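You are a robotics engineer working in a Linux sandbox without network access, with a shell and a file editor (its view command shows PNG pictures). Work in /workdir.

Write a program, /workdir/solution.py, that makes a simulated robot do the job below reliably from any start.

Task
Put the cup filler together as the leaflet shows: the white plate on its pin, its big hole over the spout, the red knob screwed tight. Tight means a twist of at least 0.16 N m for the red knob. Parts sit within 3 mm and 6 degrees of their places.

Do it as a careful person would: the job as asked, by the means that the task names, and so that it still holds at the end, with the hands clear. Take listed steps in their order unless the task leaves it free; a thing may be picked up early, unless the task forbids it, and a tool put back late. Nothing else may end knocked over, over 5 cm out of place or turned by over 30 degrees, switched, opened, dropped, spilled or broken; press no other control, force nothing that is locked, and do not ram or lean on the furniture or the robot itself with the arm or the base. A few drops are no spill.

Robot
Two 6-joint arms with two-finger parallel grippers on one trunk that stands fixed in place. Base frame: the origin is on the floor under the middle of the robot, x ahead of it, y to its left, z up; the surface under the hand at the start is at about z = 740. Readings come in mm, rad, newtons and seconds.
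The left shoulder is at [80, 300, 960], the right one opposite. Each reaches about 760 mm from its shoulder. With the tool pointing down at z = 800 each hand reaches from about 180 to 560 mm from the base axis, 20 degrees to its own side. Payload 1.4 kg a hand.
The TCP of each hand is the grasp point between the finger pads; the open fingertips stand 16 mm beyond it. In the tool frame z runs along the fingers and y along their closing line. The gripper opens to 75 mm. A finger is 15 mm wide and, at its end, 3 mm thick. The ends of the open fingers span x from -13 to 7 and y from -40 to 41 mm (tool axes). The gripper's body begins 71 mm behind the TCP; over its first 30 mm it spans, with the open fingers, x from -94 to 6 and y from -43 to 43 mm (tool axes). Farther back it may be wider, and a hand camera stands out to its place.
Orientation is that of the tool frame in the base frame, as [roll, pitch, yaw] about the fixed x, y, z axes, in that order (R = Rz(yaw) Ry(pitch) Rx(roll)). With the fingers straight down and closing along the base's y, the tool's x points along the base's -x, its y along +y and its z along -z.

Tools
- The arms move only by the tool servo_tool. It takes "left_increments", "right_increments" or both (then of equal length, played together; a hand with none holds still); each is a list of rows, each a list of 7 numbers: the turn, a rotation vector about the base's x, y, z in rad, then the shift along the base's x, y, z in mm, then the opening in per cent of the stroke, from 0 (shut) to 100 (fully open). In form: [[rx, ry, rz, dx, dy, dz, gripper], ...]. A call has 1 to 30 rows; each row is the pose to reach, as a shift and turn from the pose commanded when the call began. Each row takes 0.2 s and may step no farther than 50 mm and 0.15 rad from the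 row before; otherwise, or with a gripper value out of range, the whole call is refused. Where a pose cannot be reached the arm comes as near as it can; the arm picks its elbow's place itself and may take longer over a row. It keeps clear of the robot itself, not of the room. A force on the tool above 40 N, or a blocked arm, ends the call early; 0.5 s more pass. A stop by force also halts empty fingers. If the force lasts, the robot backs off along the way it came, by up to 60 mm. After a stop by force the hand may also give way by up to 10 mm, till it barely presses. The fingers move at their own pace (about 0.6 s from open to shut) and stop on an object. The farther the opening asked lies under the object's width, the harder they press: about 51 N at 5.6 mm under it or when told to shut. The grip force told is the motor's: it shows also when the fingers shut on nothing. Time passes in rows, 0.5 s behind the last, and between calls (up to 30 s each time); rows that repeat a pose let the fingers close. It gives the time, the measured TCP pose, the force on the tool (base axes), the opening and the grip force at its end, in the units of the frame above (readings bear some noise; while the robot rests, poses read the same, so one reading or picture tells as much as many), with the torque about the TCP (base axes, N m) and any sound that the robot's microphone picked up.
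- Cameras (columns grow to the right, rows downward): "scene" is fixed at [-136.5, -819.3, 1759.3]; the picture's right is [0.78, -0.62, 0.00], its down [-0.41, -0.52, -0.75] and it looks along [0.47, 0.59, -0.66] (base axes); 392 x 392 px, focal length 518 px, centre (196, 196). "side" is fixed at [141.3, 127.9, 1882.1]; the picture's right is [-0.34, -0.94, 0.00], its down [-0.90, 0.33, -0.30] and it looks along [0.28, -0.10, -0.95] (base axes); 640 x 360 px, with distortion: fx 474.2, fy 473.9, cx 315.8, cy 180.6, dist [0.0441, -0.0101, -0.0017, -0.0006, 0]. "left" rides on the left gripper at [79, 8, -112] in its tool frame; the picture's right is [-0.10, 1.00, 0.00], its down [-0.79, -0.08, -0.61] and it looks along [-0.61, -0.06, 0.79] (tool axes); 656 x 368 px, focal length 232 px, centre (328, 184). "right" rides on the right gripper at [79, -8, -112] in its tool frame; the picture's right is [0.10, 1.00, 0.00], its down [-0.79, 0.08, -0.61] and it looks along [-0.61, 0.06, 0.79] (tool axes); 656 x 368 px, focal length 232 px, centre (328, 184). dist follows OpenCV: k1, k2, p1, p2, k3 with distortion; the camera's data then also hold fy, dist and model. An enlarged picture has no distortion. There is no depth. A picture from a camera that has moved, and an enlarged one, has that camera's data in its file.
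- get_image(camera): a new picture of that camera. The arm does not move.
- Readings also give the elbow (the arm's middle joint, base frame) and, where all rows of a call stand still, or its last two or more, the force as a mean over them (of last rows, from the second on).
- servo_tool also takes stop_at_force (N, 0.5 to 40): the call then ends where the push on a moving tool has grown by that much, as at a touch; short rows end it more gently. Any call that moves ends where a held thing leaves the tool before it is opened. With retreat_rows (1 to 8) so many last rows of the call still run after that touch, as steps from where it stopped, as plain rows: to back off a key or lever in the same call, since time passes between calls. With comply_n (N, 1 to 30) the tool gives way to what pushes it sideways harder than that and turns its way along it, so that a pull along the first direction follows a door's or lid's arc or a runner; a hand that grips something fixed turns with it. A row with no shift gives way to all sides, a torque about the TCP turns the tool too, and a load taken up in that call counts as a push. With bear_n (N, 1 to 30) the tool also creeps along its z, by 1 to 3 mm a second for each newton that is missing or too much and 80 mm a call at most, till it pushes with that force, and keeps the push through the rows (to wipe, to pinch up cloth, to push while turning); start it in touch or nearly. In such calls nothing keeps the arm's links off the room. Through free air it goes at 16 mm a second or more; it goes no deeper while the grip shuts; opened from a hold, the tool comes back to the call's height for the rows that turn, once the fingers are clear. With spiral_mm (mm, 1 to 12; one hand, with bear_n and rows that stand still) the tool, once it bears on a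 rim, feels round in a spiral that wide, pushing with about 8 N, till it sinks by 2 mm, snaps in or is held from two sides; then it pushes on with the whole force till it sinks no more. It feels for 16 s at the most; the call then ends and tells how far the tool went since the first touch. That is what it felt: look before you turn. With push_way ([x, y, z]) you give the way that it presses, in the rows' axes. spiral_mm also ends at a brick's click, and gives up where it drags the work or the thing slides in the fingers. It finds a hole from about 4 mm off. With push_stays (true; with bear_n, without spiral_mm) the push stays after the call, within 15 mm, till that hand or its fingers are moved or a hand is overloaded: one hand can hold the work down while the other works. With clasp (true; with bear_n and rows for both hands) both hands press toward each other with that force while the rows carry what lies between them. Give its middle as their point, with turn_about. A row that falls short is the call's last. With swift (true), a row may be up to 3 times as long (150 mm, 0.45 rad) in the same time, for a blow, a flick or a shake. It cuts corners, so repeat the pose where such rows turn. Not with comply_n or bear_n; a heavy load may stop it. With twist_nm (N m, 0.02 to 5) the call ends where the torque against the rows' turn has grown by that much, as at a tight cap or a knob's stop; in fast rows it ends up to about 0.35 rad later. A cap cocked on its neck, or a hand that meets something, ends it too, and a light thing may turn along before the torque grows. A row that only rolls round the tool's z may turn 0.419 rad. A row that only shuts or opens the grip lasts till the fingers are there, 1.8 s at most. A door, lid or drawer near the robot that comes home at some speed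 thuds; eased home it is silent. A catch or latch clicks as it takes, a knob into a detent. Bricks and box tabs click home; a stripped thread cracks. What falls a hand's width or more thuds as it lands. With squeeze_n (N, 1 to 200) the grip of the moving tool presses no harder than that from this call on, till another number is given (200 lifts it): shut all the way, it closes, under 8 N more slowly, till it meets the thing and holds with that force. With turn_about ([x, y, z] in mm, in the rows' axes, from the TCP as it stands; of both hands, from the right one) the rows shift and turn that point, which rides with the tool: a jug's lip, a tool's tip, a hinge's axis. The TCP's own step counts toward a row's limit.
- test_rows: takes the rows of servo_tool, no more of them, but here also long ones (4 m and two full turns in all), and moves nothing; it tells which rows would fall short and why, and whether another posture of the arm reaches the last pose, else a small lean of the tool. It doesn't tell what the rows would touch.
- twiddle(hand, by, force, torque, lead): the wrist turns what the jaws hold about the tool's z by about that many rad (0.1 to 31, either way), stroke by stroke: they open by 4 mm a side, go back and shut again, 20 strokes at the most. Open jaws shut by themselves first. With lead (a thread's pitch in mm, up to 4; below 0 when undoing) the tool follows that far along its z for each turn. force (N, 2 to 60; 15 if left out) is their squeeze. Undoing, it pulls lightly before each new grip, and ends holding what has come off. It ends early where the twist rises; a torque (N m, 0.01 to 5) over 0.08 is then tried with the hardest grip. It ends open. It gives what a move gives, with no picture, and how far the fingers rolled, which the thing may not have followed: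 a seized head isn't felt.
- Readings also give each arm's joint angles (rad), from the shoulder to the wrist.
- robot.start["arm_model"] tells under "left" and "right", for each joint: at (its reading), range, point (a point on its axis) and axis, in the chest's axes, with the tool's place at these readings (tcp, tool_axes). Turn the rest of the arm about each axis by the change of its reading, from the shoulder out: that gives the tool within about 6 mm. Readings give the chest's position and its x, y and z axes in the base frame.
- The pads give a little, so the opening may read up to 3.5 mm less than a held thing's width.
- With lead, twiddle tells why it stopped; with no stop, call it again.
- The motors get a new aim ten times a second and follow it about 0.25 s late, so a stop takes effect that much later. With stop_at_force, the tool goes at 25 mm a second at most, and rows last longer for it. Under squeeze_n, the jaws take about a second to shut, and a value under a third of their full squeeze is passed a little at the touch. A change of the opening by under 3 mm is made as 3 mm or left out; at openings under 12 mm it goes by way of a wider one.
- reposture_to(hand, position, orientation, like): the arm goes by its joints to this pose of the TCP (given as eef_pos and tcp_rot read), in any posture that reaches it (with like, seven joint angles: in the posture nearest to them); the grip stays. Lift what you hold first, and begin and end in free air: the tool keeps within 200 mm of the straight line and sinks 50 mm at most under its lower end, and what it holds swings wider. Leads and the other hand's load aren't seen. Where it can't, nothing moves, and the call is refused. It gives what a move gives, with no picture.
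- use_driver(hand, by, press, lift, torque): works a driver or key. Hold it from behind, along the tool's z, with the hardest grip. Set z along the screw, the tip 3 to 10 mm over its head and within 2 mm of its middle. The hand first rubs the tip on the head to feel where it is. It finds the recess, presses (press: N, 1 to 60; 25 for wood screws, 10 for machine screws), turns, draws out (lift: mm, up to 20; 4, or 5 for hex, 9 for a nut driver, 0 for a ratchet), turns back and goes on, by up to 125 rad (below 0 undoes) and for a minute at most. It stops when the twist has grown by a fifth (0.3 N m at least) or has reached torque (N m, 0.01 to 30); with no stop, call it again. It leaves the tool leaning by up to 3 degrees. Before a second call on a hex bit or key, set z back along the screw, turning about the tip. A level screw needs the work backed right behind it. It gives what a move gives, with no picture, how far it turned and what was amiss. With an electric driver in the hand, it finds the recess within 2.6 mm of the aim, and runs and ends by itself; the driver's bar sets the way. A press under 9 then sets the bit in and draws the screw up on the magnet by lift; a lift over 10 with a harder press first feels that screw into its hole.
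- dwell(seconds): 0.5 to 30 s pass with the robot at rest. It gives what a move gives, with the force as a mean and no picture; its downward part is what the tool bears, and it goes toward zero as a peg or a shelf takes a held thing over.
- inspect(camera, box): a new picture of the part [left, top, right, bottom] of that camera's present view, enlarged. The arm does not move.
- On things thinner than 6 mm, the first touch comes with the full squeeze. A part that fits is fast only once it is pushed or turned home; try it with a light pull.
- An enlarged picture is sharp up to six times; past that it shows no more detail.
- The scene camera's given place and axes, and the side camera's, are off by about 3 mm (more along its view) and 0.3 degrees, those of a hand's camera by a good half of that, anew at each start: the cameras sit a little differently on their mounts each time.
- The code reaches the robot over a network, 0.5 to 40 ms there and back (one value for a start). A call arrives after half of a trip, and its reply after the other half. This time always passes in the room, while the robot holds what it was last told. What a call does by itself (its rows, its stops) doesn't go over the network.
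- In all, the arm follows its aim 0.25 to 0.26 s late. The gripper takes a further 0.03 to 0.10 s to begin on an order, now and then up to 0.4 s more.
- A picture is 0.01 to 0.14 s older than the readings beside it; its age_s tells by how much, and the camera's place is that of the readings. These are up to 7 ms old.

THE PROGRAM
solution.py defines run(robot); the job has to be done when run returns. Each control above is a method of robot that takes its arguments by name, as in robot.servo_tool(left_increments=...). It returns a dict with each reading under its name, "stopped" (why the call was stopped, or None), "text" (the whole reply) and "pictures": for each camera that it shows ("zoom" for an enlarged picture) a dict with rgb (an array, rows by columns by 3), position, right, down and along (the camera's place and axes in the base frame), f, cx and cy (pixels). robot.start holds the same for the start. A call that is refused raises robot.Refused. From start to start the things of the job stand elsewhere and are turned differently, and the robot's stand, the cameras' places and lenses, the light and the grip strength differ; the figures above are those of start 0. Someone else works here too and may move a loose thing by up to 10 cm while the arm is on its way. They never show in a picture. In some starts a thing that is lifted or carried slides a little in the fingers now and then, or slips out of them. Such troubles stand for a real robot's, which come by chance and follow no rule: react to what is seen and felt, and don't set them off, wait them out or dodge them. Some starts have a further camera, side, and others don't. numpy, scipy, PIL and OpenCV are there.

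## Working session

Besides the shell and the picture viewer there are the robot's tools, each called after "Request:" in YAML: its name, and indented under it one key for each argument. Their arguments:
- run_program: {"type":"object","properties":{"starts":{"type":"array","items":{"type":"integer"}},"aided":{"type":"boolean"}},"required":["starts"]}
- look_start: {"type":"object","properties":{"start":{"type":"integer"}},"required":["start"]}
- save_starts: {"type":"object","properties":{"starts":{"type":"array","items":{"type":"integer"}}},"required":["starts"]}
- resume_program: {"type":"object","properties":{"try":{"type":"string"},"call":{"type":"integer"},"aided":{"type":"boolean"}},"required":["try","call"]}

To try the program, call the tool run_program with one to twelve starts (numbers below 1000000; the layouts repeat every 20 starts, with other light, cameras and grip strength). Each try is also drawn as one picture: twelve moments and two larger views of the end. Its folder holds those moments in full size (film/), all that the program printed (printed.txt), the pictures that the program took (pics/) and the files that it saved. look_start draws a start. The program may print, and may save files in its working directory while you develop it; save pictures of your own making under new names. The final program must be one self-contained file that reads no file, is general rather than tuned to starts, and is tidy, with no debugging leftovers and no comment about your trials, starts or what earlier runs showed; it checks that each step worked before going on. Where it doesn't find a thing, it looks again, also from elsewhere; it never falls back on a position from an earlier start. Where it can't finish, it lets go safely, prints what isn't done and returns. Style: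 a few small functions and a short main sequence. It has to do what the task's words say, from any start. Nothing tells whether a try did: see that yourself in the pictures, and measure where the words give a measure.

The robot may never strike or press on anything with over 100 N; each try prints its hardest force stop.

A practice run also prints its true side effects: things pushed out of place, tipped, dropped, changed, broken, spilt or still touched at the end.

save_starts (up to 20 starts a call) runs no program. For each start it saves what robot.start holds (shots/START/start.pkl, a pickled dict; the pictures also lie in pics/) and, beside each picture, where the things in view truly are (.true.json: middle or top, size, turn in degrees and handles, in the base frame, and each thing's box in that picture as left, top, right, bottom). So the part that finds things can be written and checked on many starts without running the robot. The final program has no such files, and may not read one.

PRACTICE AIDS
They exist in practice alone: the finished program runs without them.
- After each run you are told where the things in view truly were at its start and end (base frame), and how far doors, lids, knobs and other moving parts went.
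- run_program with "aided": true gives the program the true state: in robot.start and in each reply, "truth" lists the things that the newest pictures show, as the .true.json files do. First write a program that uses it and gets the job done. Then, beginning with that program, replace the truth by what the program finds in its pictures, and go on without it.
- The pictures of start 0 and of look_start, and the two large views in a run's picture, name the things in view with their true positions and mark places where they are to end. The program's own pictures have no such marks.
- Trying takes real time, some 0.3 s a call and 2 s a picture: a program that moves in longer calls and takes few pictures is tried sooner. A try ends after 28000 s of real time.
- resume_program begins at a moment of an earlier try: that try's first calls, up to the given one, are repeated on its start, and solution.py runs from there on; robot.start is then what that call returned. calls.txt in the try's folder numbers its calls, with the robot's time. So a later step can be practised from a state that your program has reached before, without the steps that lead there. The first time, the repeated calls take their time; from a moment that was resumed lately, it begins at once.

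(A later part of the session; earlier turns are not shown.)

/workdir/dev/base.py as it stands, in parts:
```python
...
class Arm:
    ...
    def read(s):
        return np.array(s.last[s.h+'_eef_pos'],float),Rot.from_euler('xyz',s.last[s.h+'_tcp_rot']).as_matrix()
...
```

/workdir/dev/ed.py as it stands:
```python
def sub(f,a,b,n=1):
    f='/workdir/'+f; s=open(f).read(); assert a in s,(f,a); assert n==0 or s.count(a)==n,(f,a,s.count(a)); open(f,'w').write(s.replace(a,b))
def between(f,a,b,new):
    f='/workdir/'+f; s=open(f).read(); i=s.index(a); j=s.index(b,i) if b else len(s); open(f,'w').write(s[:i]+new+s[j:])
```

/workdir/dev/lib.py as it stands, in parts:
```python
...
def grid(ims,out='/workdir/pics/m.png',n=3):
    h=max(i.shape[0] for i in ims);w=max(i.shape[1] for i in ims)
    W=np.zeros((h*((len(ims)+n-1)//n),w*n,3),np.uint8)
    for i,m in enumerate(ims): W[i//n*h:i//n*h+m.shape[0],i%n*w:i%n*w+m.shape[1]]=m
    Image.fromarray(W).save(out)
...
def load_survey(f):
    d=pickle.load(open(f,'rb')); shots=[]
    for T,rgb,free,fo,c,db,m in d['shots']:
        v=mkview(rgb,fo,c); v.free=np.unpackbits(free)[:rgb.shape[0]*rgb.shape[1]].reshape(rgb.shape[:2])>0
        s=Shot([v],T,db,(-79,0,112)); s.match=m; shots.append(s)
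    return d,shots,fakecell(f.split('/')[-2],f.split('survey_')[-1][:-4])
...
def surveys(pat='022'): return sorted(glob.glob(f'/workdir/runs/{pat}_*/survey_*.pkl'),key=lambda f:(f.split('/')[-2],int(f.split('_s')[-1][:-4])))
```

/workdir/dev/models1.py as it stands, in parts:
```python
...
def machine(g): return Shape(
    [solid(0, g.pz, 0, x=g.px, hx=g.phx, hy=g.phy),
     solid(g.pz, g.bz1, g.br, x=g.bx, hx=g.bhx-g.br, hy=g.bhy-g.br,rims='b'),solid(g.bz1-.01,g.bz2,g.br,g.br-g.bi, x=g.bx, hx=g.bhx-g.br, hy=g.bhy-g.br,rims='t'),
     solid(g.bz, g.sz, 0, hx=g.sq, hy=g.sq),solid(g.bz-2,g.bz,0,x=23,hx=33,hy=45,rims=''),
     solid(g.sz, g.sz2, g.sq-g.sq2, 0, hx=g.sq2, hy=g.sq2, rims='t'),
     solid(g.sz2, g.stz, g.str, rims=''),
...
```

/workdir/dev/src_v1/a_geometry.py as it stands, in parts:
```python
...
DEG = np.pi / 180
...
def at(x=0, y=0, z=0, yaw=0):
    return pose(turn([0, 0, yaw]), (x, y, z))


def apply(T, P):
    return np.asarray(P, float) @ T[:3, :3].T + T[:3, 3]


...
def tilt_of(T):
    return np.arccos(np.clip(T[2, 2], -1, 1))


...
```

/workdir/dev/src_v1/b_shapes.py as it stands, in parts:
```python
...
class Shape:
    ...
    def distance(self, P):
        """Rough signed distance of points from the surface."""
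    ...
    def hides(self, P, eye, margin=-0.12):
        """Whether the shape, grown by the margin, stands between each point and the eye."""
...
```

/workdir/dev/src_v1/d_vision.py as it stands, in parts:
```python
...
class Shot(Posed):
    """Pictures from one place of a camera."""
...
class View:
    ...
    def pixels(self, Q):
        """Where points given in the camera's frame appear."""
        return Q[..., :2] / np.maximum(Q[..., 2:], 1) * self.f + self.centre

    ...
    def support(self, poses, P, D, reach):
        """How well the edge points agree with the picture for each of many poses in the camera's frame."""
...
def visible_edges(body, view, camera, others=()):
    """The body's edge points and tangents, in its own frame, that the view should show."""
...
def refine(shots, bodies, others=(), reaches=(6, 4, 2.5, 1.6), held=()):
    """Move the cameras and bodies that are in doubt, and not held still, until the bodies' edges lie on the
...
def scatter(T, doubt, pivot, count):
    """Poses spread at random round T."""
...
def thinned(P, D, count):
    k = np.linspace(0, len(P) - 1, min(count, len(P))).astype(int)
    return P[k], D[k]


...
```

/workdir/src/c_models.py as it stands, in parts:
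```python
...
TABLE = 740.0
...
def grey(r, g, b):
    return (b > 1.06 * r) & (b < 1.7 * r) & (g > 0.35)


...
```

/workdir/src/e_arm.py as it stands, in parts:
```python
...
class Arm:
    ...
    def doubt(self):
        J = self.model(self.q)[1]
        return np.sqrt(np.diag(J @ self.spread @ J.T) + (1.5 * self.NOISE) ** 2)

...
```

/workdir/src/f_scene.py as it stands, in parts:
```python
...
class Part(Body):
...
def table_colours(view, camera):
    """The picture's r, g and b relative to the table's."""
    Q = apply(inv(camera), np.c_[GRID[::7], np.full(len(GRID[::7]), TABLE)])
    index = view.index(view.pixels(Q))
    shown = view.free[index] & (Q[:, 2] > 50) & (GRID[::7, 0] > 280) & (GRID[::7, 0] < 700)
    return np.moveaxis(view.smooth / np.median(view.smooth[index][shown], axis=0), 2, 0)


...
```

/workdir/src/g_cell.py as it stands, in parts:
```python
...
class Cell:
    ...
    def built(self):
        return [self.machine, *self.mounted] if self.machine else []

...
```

View /workdir/pics/m.png

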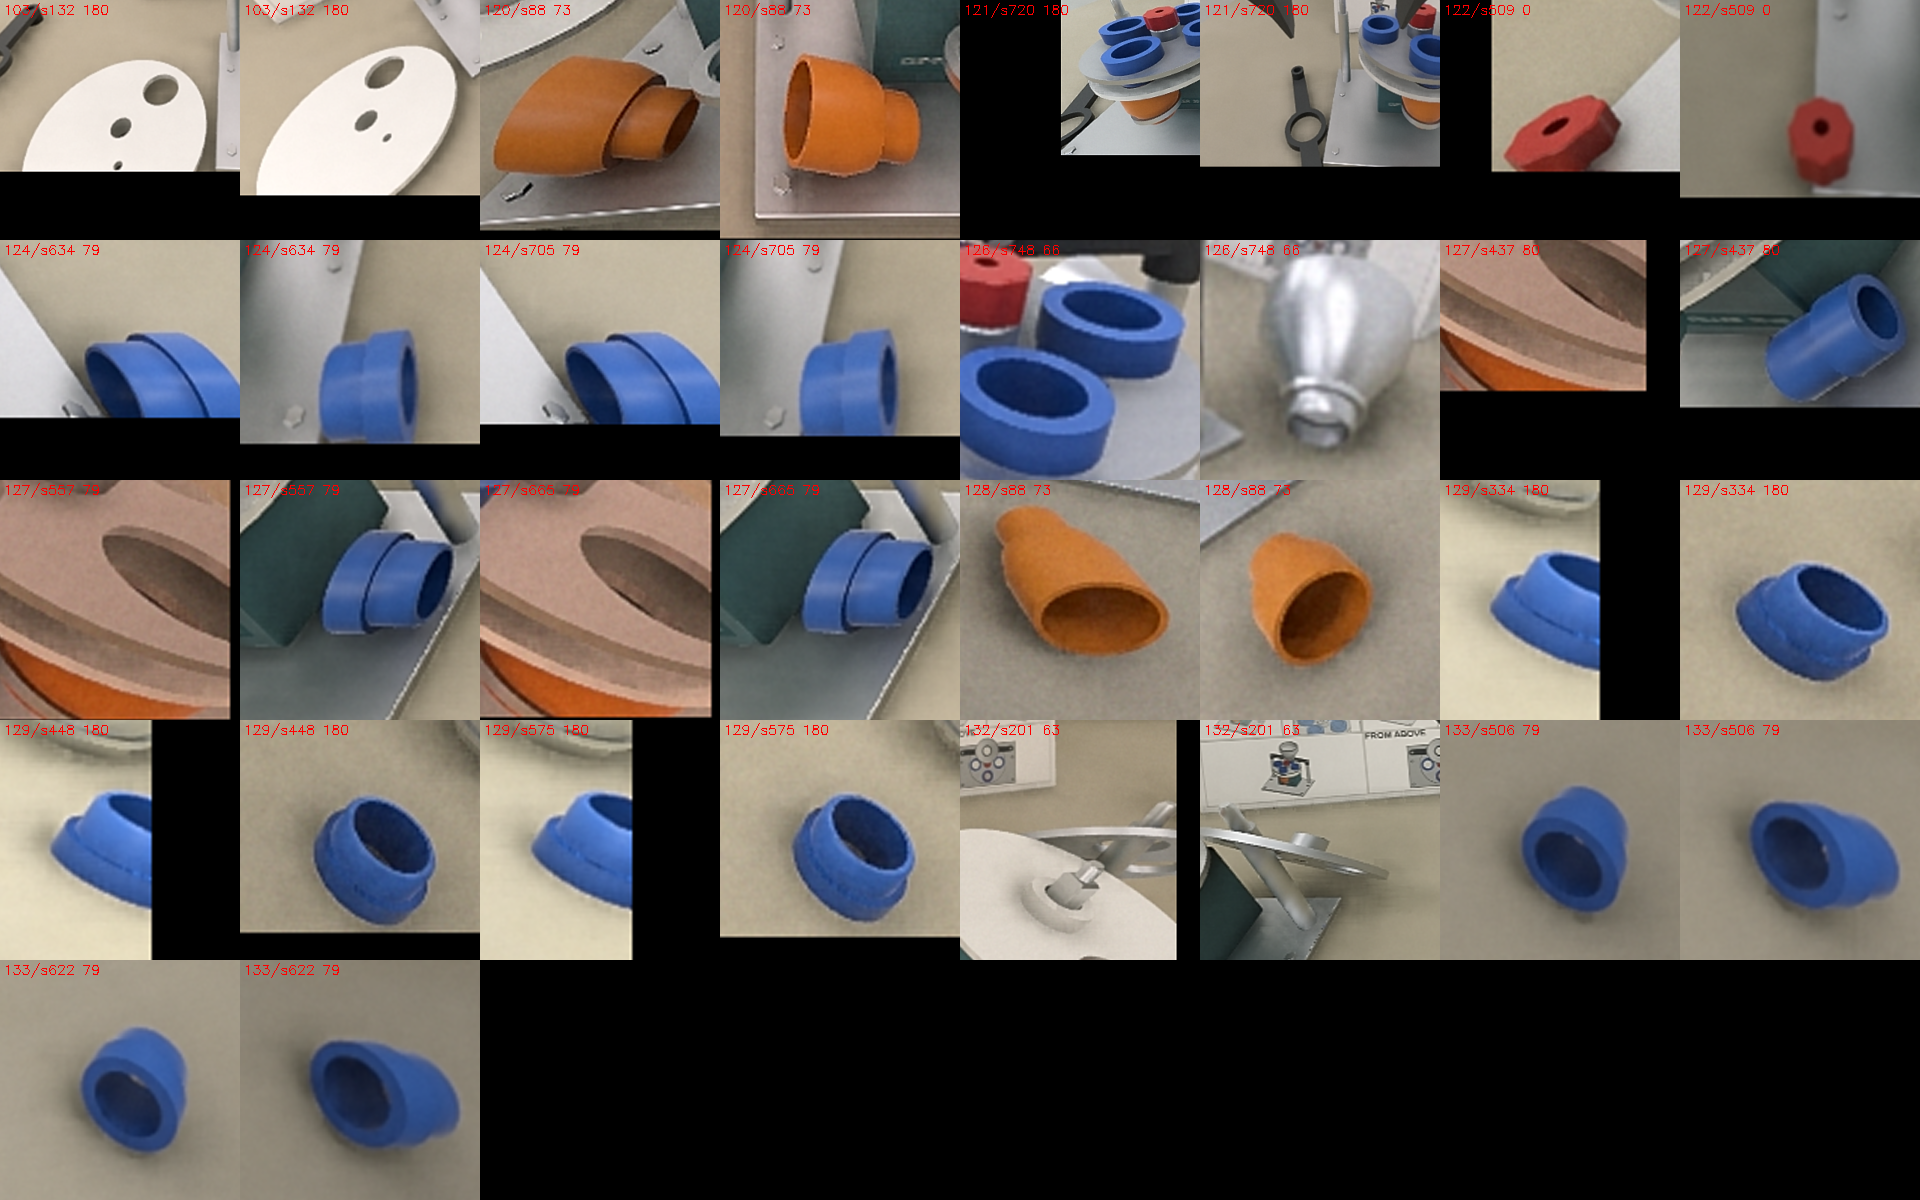

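```bash
cd /workdir && cat > dev/fall0.py <<'E'
SPACE = np.mgrid[200:800:8, -560:560:8, TABLE + 8:TABLE + 170:8].reshape(3, -1).T


def shows(shot, P):
    """Whether each point lies in the free part of the shot's picture, and its place there."""
    view, Q = shot.views[0], apply(inv(shot.T), P)
    index = view.index(view.pixels(Q))
    return view.free[index] & (Q[..., 2] > 50), index


def coloured_sites(shots, kind, things):
    """Middles of the regions, apart from the known things, that most shots show in the kind's colour."""
    votes = np.zeros(len(SPACE))
    for shot in shots:
        shown, index = shows(shot, SPACE)
        votes += shown * np.where(kind.colour(*table_colours(shot.views[0], shot.T))[index], 1, -1.5)
    P, votes, sites = SPACE[votes > 1], votes[votes > 1], []
    for thing in things:
        apart = thing.shape.distance(apply(inv(thing.T), P)) > 9
        P, votes = P[apart], votes[apart]
    while len(P) and len(sites) < 3:
        sample = thinned(P, P, 400)[0]
        near = norm(sample[:, None] - P, axis=2) < 0.8 * kind.size + 10
        best = near[(near @ votes).argmax()]
        sites.append(np.average(P[best], 0, votes[best]))
        apart = norm(P - sites[-1], axis=1) > kind.size + 20
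        P, votes = P[apart], votes[apart]
    return sites


def witnesses(shots, point, things, count=4):
    """Copies, with a little play, of the nearest shots that have a clear view of the point."""
    P = point + 18 * np.r_[np.eye(3), -np.eye(3)]
    clear = [shot for shot in shots if shows(shot, P)[0].all() and
             np.any([t.shape.hides(apply(inv(t.T), P), apply(inv(t.T), shot.T[:3, 3])) for t in things], 0).sum() < 4]
    clear.sort(key=lambda shot: norm(shot.T[:3, 3] - point))
    return [Shot(shot.views, shot.T, doubt(0.5, 0.5, 1, 1)) for shot in clear[:count]]


def spot_fallen(shots, kind, site, things, N=30000, keep=12):
    near = witnesses(shots, site, things)
    if len(near) < 2:
        return []
    lever = at(z=kind.shape.height / 2)
    P, D = thinned(kind.shape.P, kind.shape.D, 90)
    poses = scatter(at(*site), np.r_[3, 3, 3, [4 + 0.2 * kind.size] * 3], site, N) @ inv(lever)
    masks = [cv2.dilate(kind.colour(*table_colours(s.views[0], s.T)).astype(np.uint8), np.ones((3, 3))) for s in near]
    for reach in (8, 6, 4):
        X = P[::3] @ poses[:, :3, :3].transpose(0, 2, 1) + poses[:, None, :3, 3]
        ok = X[..., 2].min(1) > TABLE - 5
        poses, X = poses[ok], X[ok]
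        score = 0
        for s, mask in zip(near, masks):
            shown, index = shows(s, X)
            score = score + s.views[0].support(inv(s.T) @ poses, P, D, reach) - 0.3 * (shown & (mask[index] == 0)).mean(1)
        poses, best = poses[np.argsort(-score)], []
        while len(poses) and len(best) < keep * (1 if reach == 4 else 3):
            best.append(poses[0])
            poses = poses[norm((poses - poses[0])[:, :3] @ [0, 0, 30, 1], axis=1) + norm((poses - poses[0])[:, :3, 3], axis=1) > 16]
        poses = np.vstack([scatter(T, doubt(reach, reach, 0.4 * reach, 0.4 * reach), (T @ lever)[:3, 3], 300) for T in best])
    found = []
    for T in best:
        part = Part(kind, T); part.doubt = doubt(10, 10, 8, 8)
        refine([Shot(s.views, s.T, s.doubt) for s in near], [part], things, (4, 3, 2, 1.6))
        found.append(part)
    return found
E
cat > dev/t20.py <<'E'
import sys; sys.path.insert(0,'/workdir/dev')
from lib import *
exec(open('/workdir/dev/fall0.py').read())
NAMES={'orange spout':SPOUT_KIND,'white slide plate':PLATE_KIND,'cup wheel':WHEEL_KIND,'blue dosing cup':CUP_KIND,'red knob':KNOB_KIND,'black bridge':BRIDGE_KIND,'steel hopper':HOPPER_KIND}
ims=[]
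for f in surveys():
    if f[-7:-4] in('705','665','575','622'): continue
    d,shots,cell=load_survey(f)
    for t in d['truth']:
        if t['name'] not in NAMES: continue
        c=np.array(t['centre']); on=t['foot_top_z'][0]; kind=NAMES[t['name']]
        if (t['tilt']>3 or 742<on<775) and c[2]>700:
            c=c+(cell.machine.T[:3,3]-(530,40,740))
            things=cell.built()+[p for p in cell.loose if norm(p.pivot-c)>45]
            t0=time.time(); sites=coloured_sites(shots,kind,things); t1=time.time()
            print(f[18:],kind.name,c.round(),t['tilt'],'sites',[(s-c).round() for s in sites])
            found=sorted([p for s in sites for p in spot_fallen(shots,kind,s,things)],key=evidence,reverse=True)
            print('    ',f'{t1-t0:.1f} {time.time()-t1:.1f}s',[f'd{norm(p.pivot-c):.0f} t{tilt_of(p.T)/DEG:.0f} m{p.match:.2f}/{p.seen}' for p in found[:5]])
E
python3 dev/t20.py
```

```text
start103/survey_s132.pkl plate [461. 238. 751.] 180 sites [array([ 222., -167.,   76.]), array([ 287., -301.,   91.]), array([252., -16.,  56.])]
     2.1 8.0s ['d408 t146 m0.63/740', 'd309 t156 m0.63/678', 'd419 t147 m0.62/692', 'd306 t24 m0.61/675', 'd398 t147 m0.58/729']
start120/survey_s88.pkl spout [483. 105. 771.] 73 sites [array([-4.,  8.,  3.]), array([-33., -14.,  33.])]
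     0.2 4.9s ['d6 t74 m0.84/594', 'd7 t74 m0.72/590', 'd8 t58 m0.44/527', 'd11 t98 m0.43/553', 'd10 t60 m0.42/568']
start121/survey_s720.pkl bridge [478. 208. 752.] 180 sites [array([-196.,  288.,   91.]), array([-243.,  128.,  125.]), array([-24., -12.,   2.])]
     0.2 4.7s ['d5 t179 m0.81/1144', 'd6 t180 m0.69/1138', 'd3 t180 m0.60/1122', 'd325 t160 m0.60/500', 'd355 t160 m0.60/497']
start122/survey_s509.pkl knob [454. 142. 758.] 0 sites [array([ 1., -0.,  4.])]
     0.1 2.5s ['d7 t2 m0.82/482', 'd8 t1 m0.82/453', 'd7 t1 m0.82/436', 'd6 t1 m0.82/436', 'd8 t179 m0.89/309']
start124/survey_s634.pkl cup [ 459. -107.  762.] 79 sites [array([-6.,  1.,  3.]), array([  71., -364.,   -6.]), array([-134.,  -26.,    2.])]
     0.1 4.1s ['d10 t80 m0.73/534', 'd10 t80 m0.73/534', 'd7 t78 m0.70/532', 'd375 t46 m0.56/452', 'd383 t44 m0.49/466']
start126/survey_s748.pkl hopper [665. -94. 778.] 66 sites [array([-144.,  615.,   68.]), array([ 87., 612.,  91.]), array([ 78., 142.,  95.])]
     1.9 7.3s ['d229 t160 m0.59/629', 'd222 t17 m0.51/580', 'd218 t159 m0.51/474', 'd223 t24 m0.50/503', 'd216 t24 m0.48/579']
start127/survey_s437.pkl cup [517. -39. 770.] 80 sites [array([-6., -3.,  4.]), array([  43., -433.,  -13.]), array([-122., -181.,   27.])]
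     0.2 7.2s ['d203 t1 m0.93/368', 'd205 t2 m0.78/397', 'd4 t82 m0.77/383', 'd5 t82 m0.78/372', 'd8 t81 m0.71/367']
start127/survey_s557.pkl cup [549. -66. 770.] 79 sites [array([  11., -407.,  -12.]), array([-10.,  -3.,   5.]), array([ -15., -483.,    1.])]
     0.2 6.3s ['d7 t80 m0.80/443', 'd8 t80 m0.80/434', 'd12 t80 m0.70/445', 'd4 t80 m0.71/414', 'd452 t43 m0.49/461']
start128/survey_s88.pkl spout [385. 113. 763.] 73 sites [array([-3.,  5.,  2.])]
     0.2 2.3s ['d6 t73 m0.72/640', 'd6 t73 m0.72/641', 'd6 t73 m0.72/642', 'd5 t73 m0.72/640', 'd6 t73 m0.72/639']
start129/survey_s334.pkl cup [ 549. -267.  758.] 180 sites [array([-5.,  0.,  3.]), array([   3., -197.,   -0.]), array([-211.,   14.,   20.])]
     0.1 6.2s ['d6 t179 m0.78/586', 'd5 t179 m0.78/586', 'd3 t179 m0.77/586', 'd206 t1 m0.81/358', 'd204 t4 m0.76/296']
start129/survey_s448.pkl cup [ 549. -267.  758.] 180 sites [array([-7.,  0.,  4.]), array([   1., -198.,   -0.]), array([ -27., -281.,   17.])]
     0.1 6.3s ['d7 t179 m0.73/608', 'd7 t179 m0.72/611', 'd4 t179 m0.63/613', 'd5 t167 m0.48/644', 'd230 t133 m0.46/474']
start132/survey_s201.pkl wheel [597. -62. 822.] 63 sites [array([130.,  70.,  21.]), array([152., 191., -23.]), array([143., -61.,  11.])]
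     2.0 8.8s ['d175 t157 m0.74/844', 'd122 t40 m0.67/1036', 'd130 t40 m0.67/900', 'd120 t42 m0.63/995', 'd171 t158 m0.68/801']
start133/survey_s506.pkl cup [ 485. -253.  762.] 79 sites [array([-0.,  2.,  1.]), array([  68., -218.,   -5.]), array([  41., -290.,   13.])]
     0.2 6.2s ['d6 t79 m0.76/551', 'd4 t79 m0.75/551', 'd275 t132 m0.48/490', 'd304 t132 m0.47/491', 'd288 t133 m0.46/477']
```

```bash
cd /workdir && cat > /tmp/a.py <<'E'
import sys; sys.path.insert(0,'/workdir/dev')
from lib import *
exec(open('/workdir/dev/fall0.py').read())
ims=[]
for f in ('runs/022_start103/survey_s132.pkl','runs/022_start126/survey_s748.pkl','runs/022_start132/survey_s201.pkl'):
    d,shots,cell=load_survey(f)
    for mode in (0,1):
        votes = np.zeros(len(SPACE))
        for shot in shots:
            shown, index = shows(shot, SPACE); eye=shot.T[:3,3]
            hit=eye+(SPACE-eye)*((TABLE-eye[2])/(SPACE[:,2]-eye[2]))[:,None]
            back=(hit[:,0]<780)&(np.abs(hit[:,1])<620) if mode else 1
            votes += shown * np.where(grey(*table_colours(shot.views[0], shot.T))[index], 1*back, -1.5)
        for thing in cell.built():
            k=np.nonzero(votes>0)[0]; votes[k[thing.shape.distance(apply(inv(thing.T), SPACE[k])) < 9]]=0
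        V=np.maximum(votes-1,0).reshape(75,140,-1).sum(2)
        ims.append(cv2.resize(cv2.applyColorMap(np.clip(V*3,0,255).astype(np.uint8),cv2.COLORMAP_JET)[::-1,::-1,::-1],None,fx=4.6,fy=4.6,interpolation=0))
    s=shots[3 if '103' not in f else 2]; v=s.views[0]; im=v.rgb.copy(); im[~grey(*table_colours(v,s.T))]//=3; ims.append(im[::-1,::-1])
grid(ims,n=3)
E
python3 /tmp/a.py
```

```text
(no output)
```

View /workdir/pics/m.png

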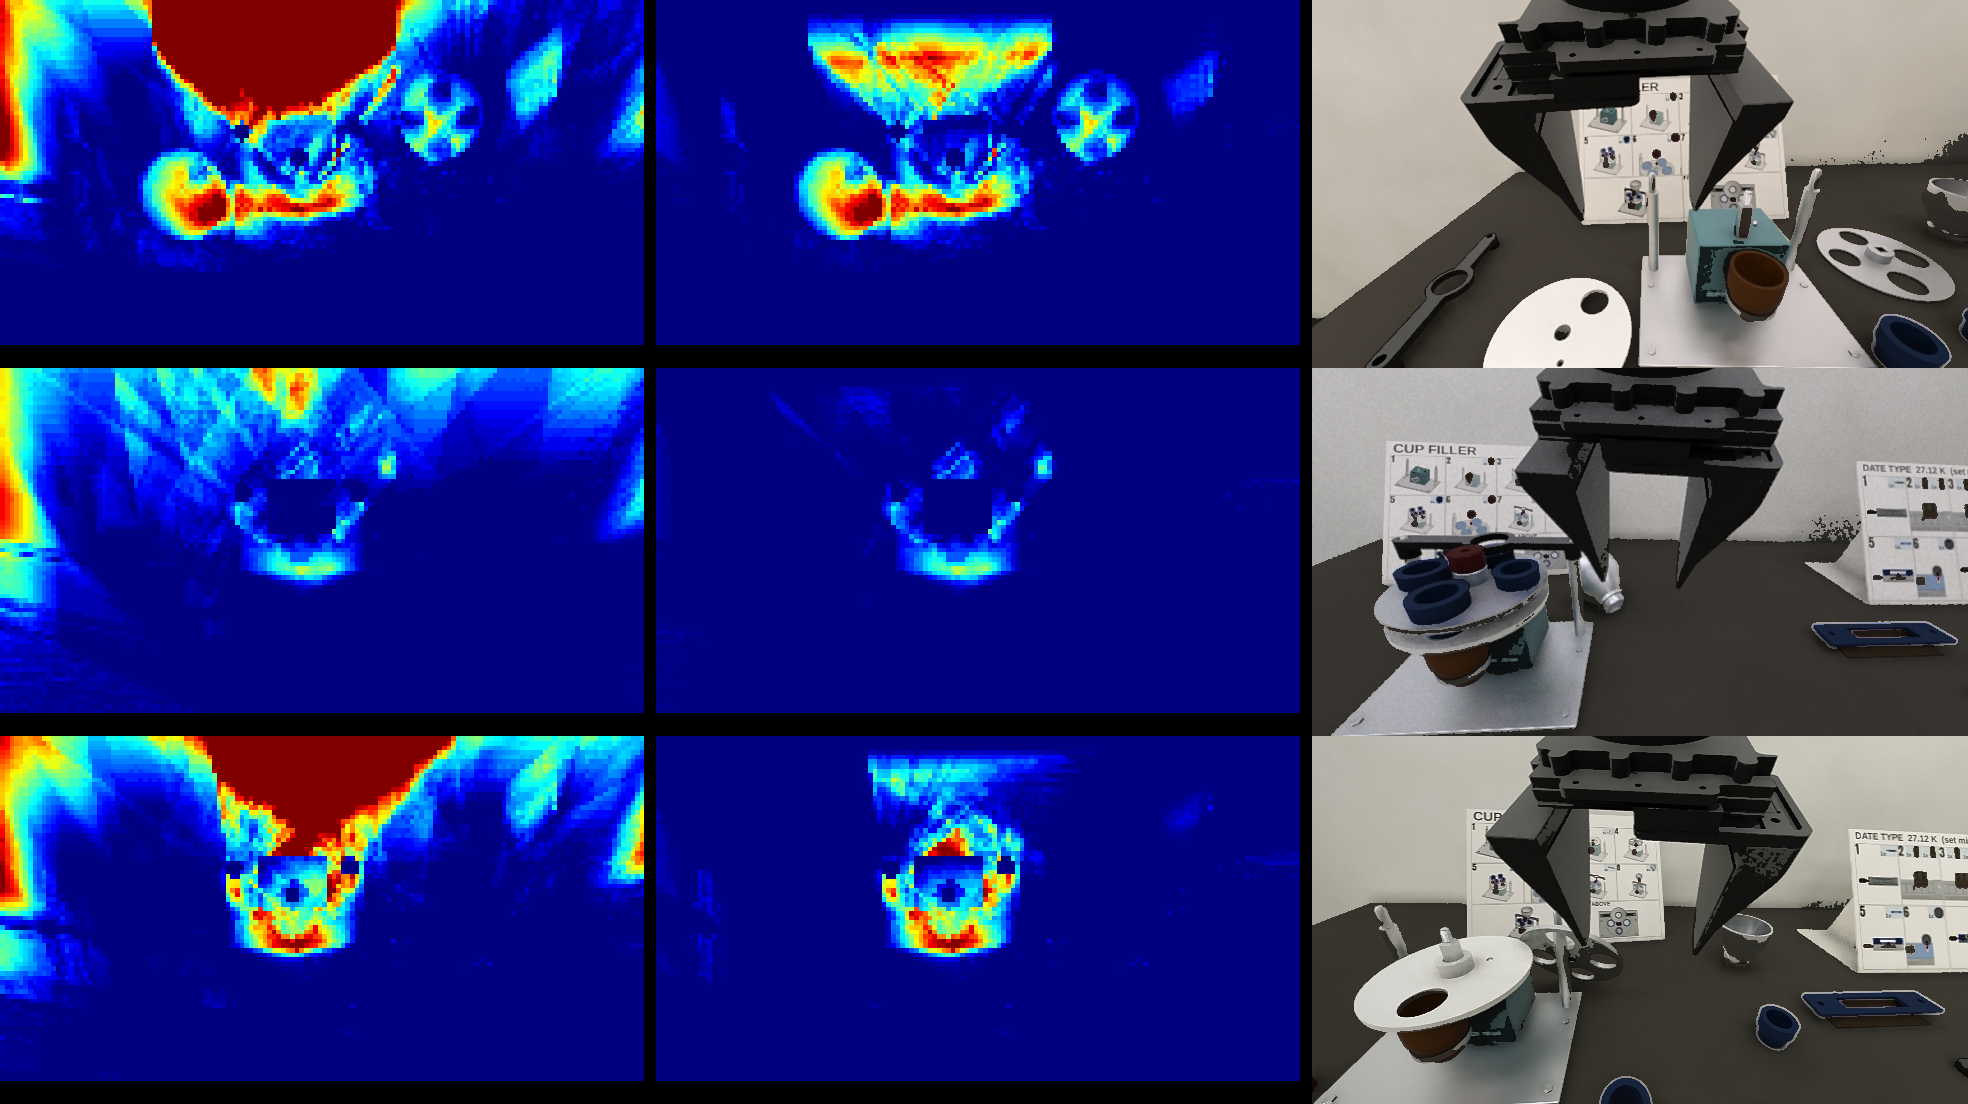

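```bash
cd /workdir && python3 - <<'E'
import sys; sys.path.insert(0,'dev')
from ed import *
between('dev/fall0.py','def spot_fallen',None,'''def spot_fallen(shots, kind, site, spread, things, keep=10):
    near = witnesses(shots, site, things)
    if len(near) < 2:
        return []
    lever = at(z=kind.shape.height / 2)
    P, D = thinned(kind.shape.P, kind.shape.D, 90)
    poses = scatter(at(*site), np.r_[3, 3, 3, [spread] * 3], site, 20000 + 1000 * spread) @ inv(lever)
    poses[::4, 2, 3] += 0
    low = (poses[:, 2, :3] @ P.T).min(1) + poses[:, 2, 3] - TABLE
    poses[:, 2, 3] -= np.where((low < 0) | (np.arange(len(low)) % 4 > 0), low - 2, 0)
    masks = [cv2.dilate(kind.colour(*table_colours(s.views[0], s.T)).astype(np.uint8), np.ones((3, 3))) for s in near]
    for reach in (8, 6, 4):
        X = P[::3] @ poses[:, :3, :3].transpose(0, 2, 1) + poses[:, None, :3, 3]
        ok = X[..., 2].min(1) > TABLE - 5
        poses, X = poses[ok], X[ok]
        score = 0
        for s, mask in zip(near, masks):
            shown, index = shows(s, X)
            score = score + s.views[0].support(inv(s.T) @ poses, P, D, reach) - COL * (shown & (mask[index] == 0)).mean(1)
        poses, best = poses[np.argsort(-score)], []
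        while len(poses) and len(best) < keep * (1 if reach == 4 else 4):
            if all(t.shape.distance(apply(inv(t.T) @ poses[0], P)).min() > -reach for t in things):
                best.append(poses[0])
            poses = poses[norm((poses - poses[0])[:, :3] @ [0, 0, 30, 1], axis=1) + norm((poses - poses[0])[:, :3, 3], axis=1) > 16]
        spun = [T @ at(yaw=yaw) for T in best for yaw in np.arange(0, max(kind.period, .01), 20 * DEG if reach == 8 and kind.size > 50 else 7)]
        poses = np.vstack([scatter(T, doubt(reach, reach, 0.4 * reach, 0.4 * reach), (T @ lever)[:3, 3], 20000 // len(spun)) for T in spun])
    found = []
    for T in best:
        part = Part(kind, T); part.doubt = doubt(10, 10, 8, 8)
        cams = [Shot(s.views, s.T, s.doubt) for s in near]
        refine(cams, [part], things, (4, 3, 2, 1.6))
        part.sup = np.mean([s.views[0].support((inv(s.T) @ part.T)[None], *visible_edges(part, s.views[0], s.T, things), 2)[0] for s in cams if s.seen])
        found.append(part)
    return found
COL=float(sys.argv[1]) if len(sys.argv)>1 else .3
''')
sub('dev/t20.py',"sites=coloured_sites(shots,kind,things)","sites=[np.r_[d['site'][:2,3],790]] if kind.colour is grey else coloured_sites(shots,kind,things)")
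sub('dev/t20.py',"spot_fallen(shots,kind,s,things)","spot_fallen(shots,kind,s,70 if kind.colour is grey else int(4+.2*kind.size),things)")
sub('dev/t20.py',"/{p.seen}'","/{p.seen} s{p.sup:.2f}'")
E
python3 dev/t20.py 0.1 2>&1 | sed 's/array//g' > /tmp/o1 & python3 dev/t20.py 0 2>&1 | sed 's/array//g' > /tmp/o2; wait; cat /tmp/o1; echo; grep -v sites /tmp/o2
```

```text
start103/survey_s132.pkl plate [461. 238. 751.] 180 sites [([  74., -141.,   39.])]
     0.0 5.9s ['d263 t85 m0.52/588 s0.44', 'd211 t44 m0.49/741 s0.38', 'd201 t45 m0.46/719 s0.38', 'd197 t44 m0.46/718 s0.39', 'd192 t34 m0.44/690 s0.37']
start120/survey_s88.pkl spout [483. 105. 771.] 73 sites [([-4.,  8.,  3.]), ([-33., -14.,  33.])]
     0.7 5.7s ['d7 t74 m0.83/631 s0.54', 'd7 t74 m0.83/628 s0.54', 'd6 t74 m0.84/596 s0.57', 'd6 t74 m0.84/593 s0.57', 'd8 t101 m0.44/563 s0.32']
start121/survey_s720.pkl bridge [478. 208. 752.] 180 sites [([-196.,  288.,   91.]), ([-243.,  128.,  125.]), ([-24., -12.,   2.])]
     0.3 7.0s ['d5 t179 m0.81/1139 s0.58', 'd6 t180 m0.70/1126 s0.54', 'd6 t179 m0.63/1151 s0.50', 'd3 t179 m0.62/1136 s0.43', 'd4 t180 m0.57/1138 s0.37']
start122/survey_s509.pkl knob [454. 142. 758.] 0 sites [([ 1., -0.,  4.])]
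     0.1 2.8s ['d7 t2 m0.80/526 s0.52', 'd8 t2 m0.82/477 s0.53', 'd8 t1 m0.82/451 s0.54', 'd8 t1 m0.82/451 s0.54', 'd7 t1 m0.82/443 s0.54']
start124/survey_s634.pkl cup [ 459. -107.  762.] 79 sites [([-6.,  1.,  3.]), ([  71., -364.,   -6.]), ([-134.,  -26.,    2.])]
     0.2 5.5s ['d9 t79 m0.74/533 s0.49', 'd10 t79 m0.73/535 s0.49', 'd6 t78 m0.70/534 s0.48', 'd373 t133 m0.56/465 s0.48', 'd378 t134 m0.52/462 s0.47']
start126/survey_s748.pkl hopper [665. -94. 778.] 66 sites [([-56.,   1.,  12.])]
     0.0 4.3s ['d193 t23 m0.81/174 s0.44', 'd206 t24 m0.83/166 s0.22', 'd164 t26 m0.52/314 s0.25', 'd180 t20 m0.50/280 s0.24', 'd206 t41 m0.71/83 s0.21']
start127/survey_s437.pkl cup [517. -39. 770.] 80 sites [([-6., -3.,  4.]), ([  43., -433.,  -13.]), ([-122., -181.,   27.])]
     0.3 8.8s ['d202 t1 m0.93/349 s0.70', 'd206 t2 m0.78/405 s0.53', 'd4 t82 m0.77/382 s0.44', 'd5 t81 m0.77/376 s0.45', 'd7 t81 m0.71/367 s0.44']
start127/survey_s557.pkl cup [549. -66. 770.] 79 sites [([  11., -407.,  -12.]), ([-10.,  -3.,   5.]), ([ -15., -483.,    1.])]
     0.7 7.9s ['d7 t80 m0.80/434 s0.46', 'd7 t80 m0.78/408 s0.46', 'd9 t80 m0.73/443 s0.37', 'd9 t78 m0.63/416 s0.33', 'd444 t44 m0.53/478 s0.45']
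start128/survey_s88.pkl spout [385. 113. 763.] 73 sites [([-3.,  5.,  2.])]
     0.4 3.0s ['d6 t73 m0.72/640 s0.62', 'd6 t73 m0.72/640 s0.62', 'd5 t73 m0.72/641 s0.62', 'd6 t73 m0.72/637 s0.62', 'd7 t73 m0.72/639 s0.62']
start129/survey_s334.pkl cup [ 549. -267.  758.] 180 sites [([-5.,  0.,  3.]), ([   3., -197.,   -0.]), ([-211.,   14.,   20.])]
     0.3 8.4s ['d6 t179 m0.78/588 s0.55', 'd5 t179 m0.78/585 s0.55', 'd8 t179 m0.78/584 s0.55', 'd3 t171 m0.60/634 s0.48', 'd204 t3 m0.85/254 s0.57']
start129/survey_s448.pkl cup [ 549. -267.  758.] 180 sites [([-7.,  0.,  4.]), ([   1., -198.,   -0.]), ([ -27., -281.,   17.])]
     1.2 9.7s ['d7 t179 m0.73/608 s0.56', 'd8 t179 m0.72/613 s0.56', 'd4 t179 m0.63/615 s0.53', 'd297 t137 m0.49/433 s0.41', 'd280 t130 m0.47/501 s0.39']
start132/survey_s201.pkl wheel [597. -62. 822.] 63 sites [([-67.,  91., -32.])]
     0.0 0.0s []
start133/survey_s506.pkl cup [ 485. -253.  762.] 79 sites [([-0.,  2.,  1.]), ([  68., -218.,   -5.]), ([  41., -290.,   13.])]
     1.3 9.5s ['d4 t79 m0.76/553 s0.52', 'd6 t79 m0.76/547 s0.52', 'd4 t79 m0.75/553 s0.52', 'd278 t132 m0.49/492 s0.45', 'd278 t133 m0.48/480 s0.44']

     0.0 5.7s ['d199 t34 m0.48/833 s0.40', 'd212 t44 m0.48/727 s0.41', 'd261 t83 m0.48/589 s0.42', 'd199 t133 m0.45/794 s0.37', 'd200 t45 m0.45/723 s0.39']
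     0.5 5.7s ['d6 t74 m0.84/594 s0.57', 'd7 t74 m0.84/593 s0.57', 'd7 t74 m0.84/593 s0.56', 'd39 t118 m0.44/530 s0.25', 'd9 t101 m0.43/562 s0.30']
     0.4 7.0s ['d5 t179 m0.81/1139 s0.58', 'd5 t180 m0.79/1133 s0.58', 'd17 t1 m0.71/1054 s0.51', 'd7 t179 m0.68/1152 s0.51', 'd5 t179 m0.65/1140 s0.52']
     0.2 2.9s ['d7 t2 m0.80/528 s0.51', 'd7 t1 m0.82/472 s0.53', 'd5 t4 m0.79/501 s0.52', 'd7 t1 m0.82/443 s0.53', 'd8 t1 m0.82/444 s0.54']
     0.3 5.5s ['d10 t79 m0.73/535 s0.50', 'd9 t80 m0.73/531 s0.49', 'd12 t79 m0.65/530 s0.43', 'd372 t134 m0.57/464 s0.48', 'd373 t133 m0.52/455 s0.47']
     0.0 4.3s ['d203 t24 m0.76/215 s0.22', 'd201 t24 m0.82/176 s0.22', 'd210 t24 m0.85/165 s0.22', 'd195 t23 m0.85/164 s0.23', 'd189 t23 m0.84/162 s0.22']
     0.3 9.0s ['d202 t1 m0.93/367 s0.69', 'd5 t81 m0.77/376 s0.45', 'd7 t81 m0.71/368 s0.44', 'd5 t81 m0.63/390 s0.39', 'd5 t82 m0.58/407 s0.36']
     0.7 7.8s ['d7 t80 m0.79/411 s0.46', 'd8 t80 m0.71/410 s0.37', 'd11 t80 m0.68/416 s0.37', 'd5 t80 m0.68/397 s0.39', 'd445 t44 m0.53/472 s0.44']
     0.3 3.2s ['d6 t73 m0.72/640 s0.62', 'd6 t73 m0.72/641 s0.62', 'd6 t73 m0.72/639 s0.62', 'd6 t73 m0.72/640 s0.62', 'd6 t73 m0.72/638 s0.62']
     0.1 8.5s ['d4 t179 m0.78/588 s0.55', 'd3 t179 m0.77/587 s0.55', 'd4 t179 m0.78/586 s0.55', 'd5 t179 m0.77/586 s0.55', 'd205 t3 m0.87/278 s0.59']
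     1.0 10.2s ['d8 t179 m0.72/611 s0.56', 'd7 t179 m0.73/608 s0.56', 'd4 t179 m0.63/613 s0.53', 'd283 t136 m0.47/461 s0.41', 'd260 t136 m0.47/475 s0.41']
     0.0 0.0s []
     1.0 10.1s ['d5 t79 m0.76/550 s0.52', 'd4 t79 m0.75/553 s0.52', 'd4 t79 m0.75/553 s0.52', 'd272 t133 m0.47/483 s0.44', 'd286 t133 m0.47/490 s0.44']
```

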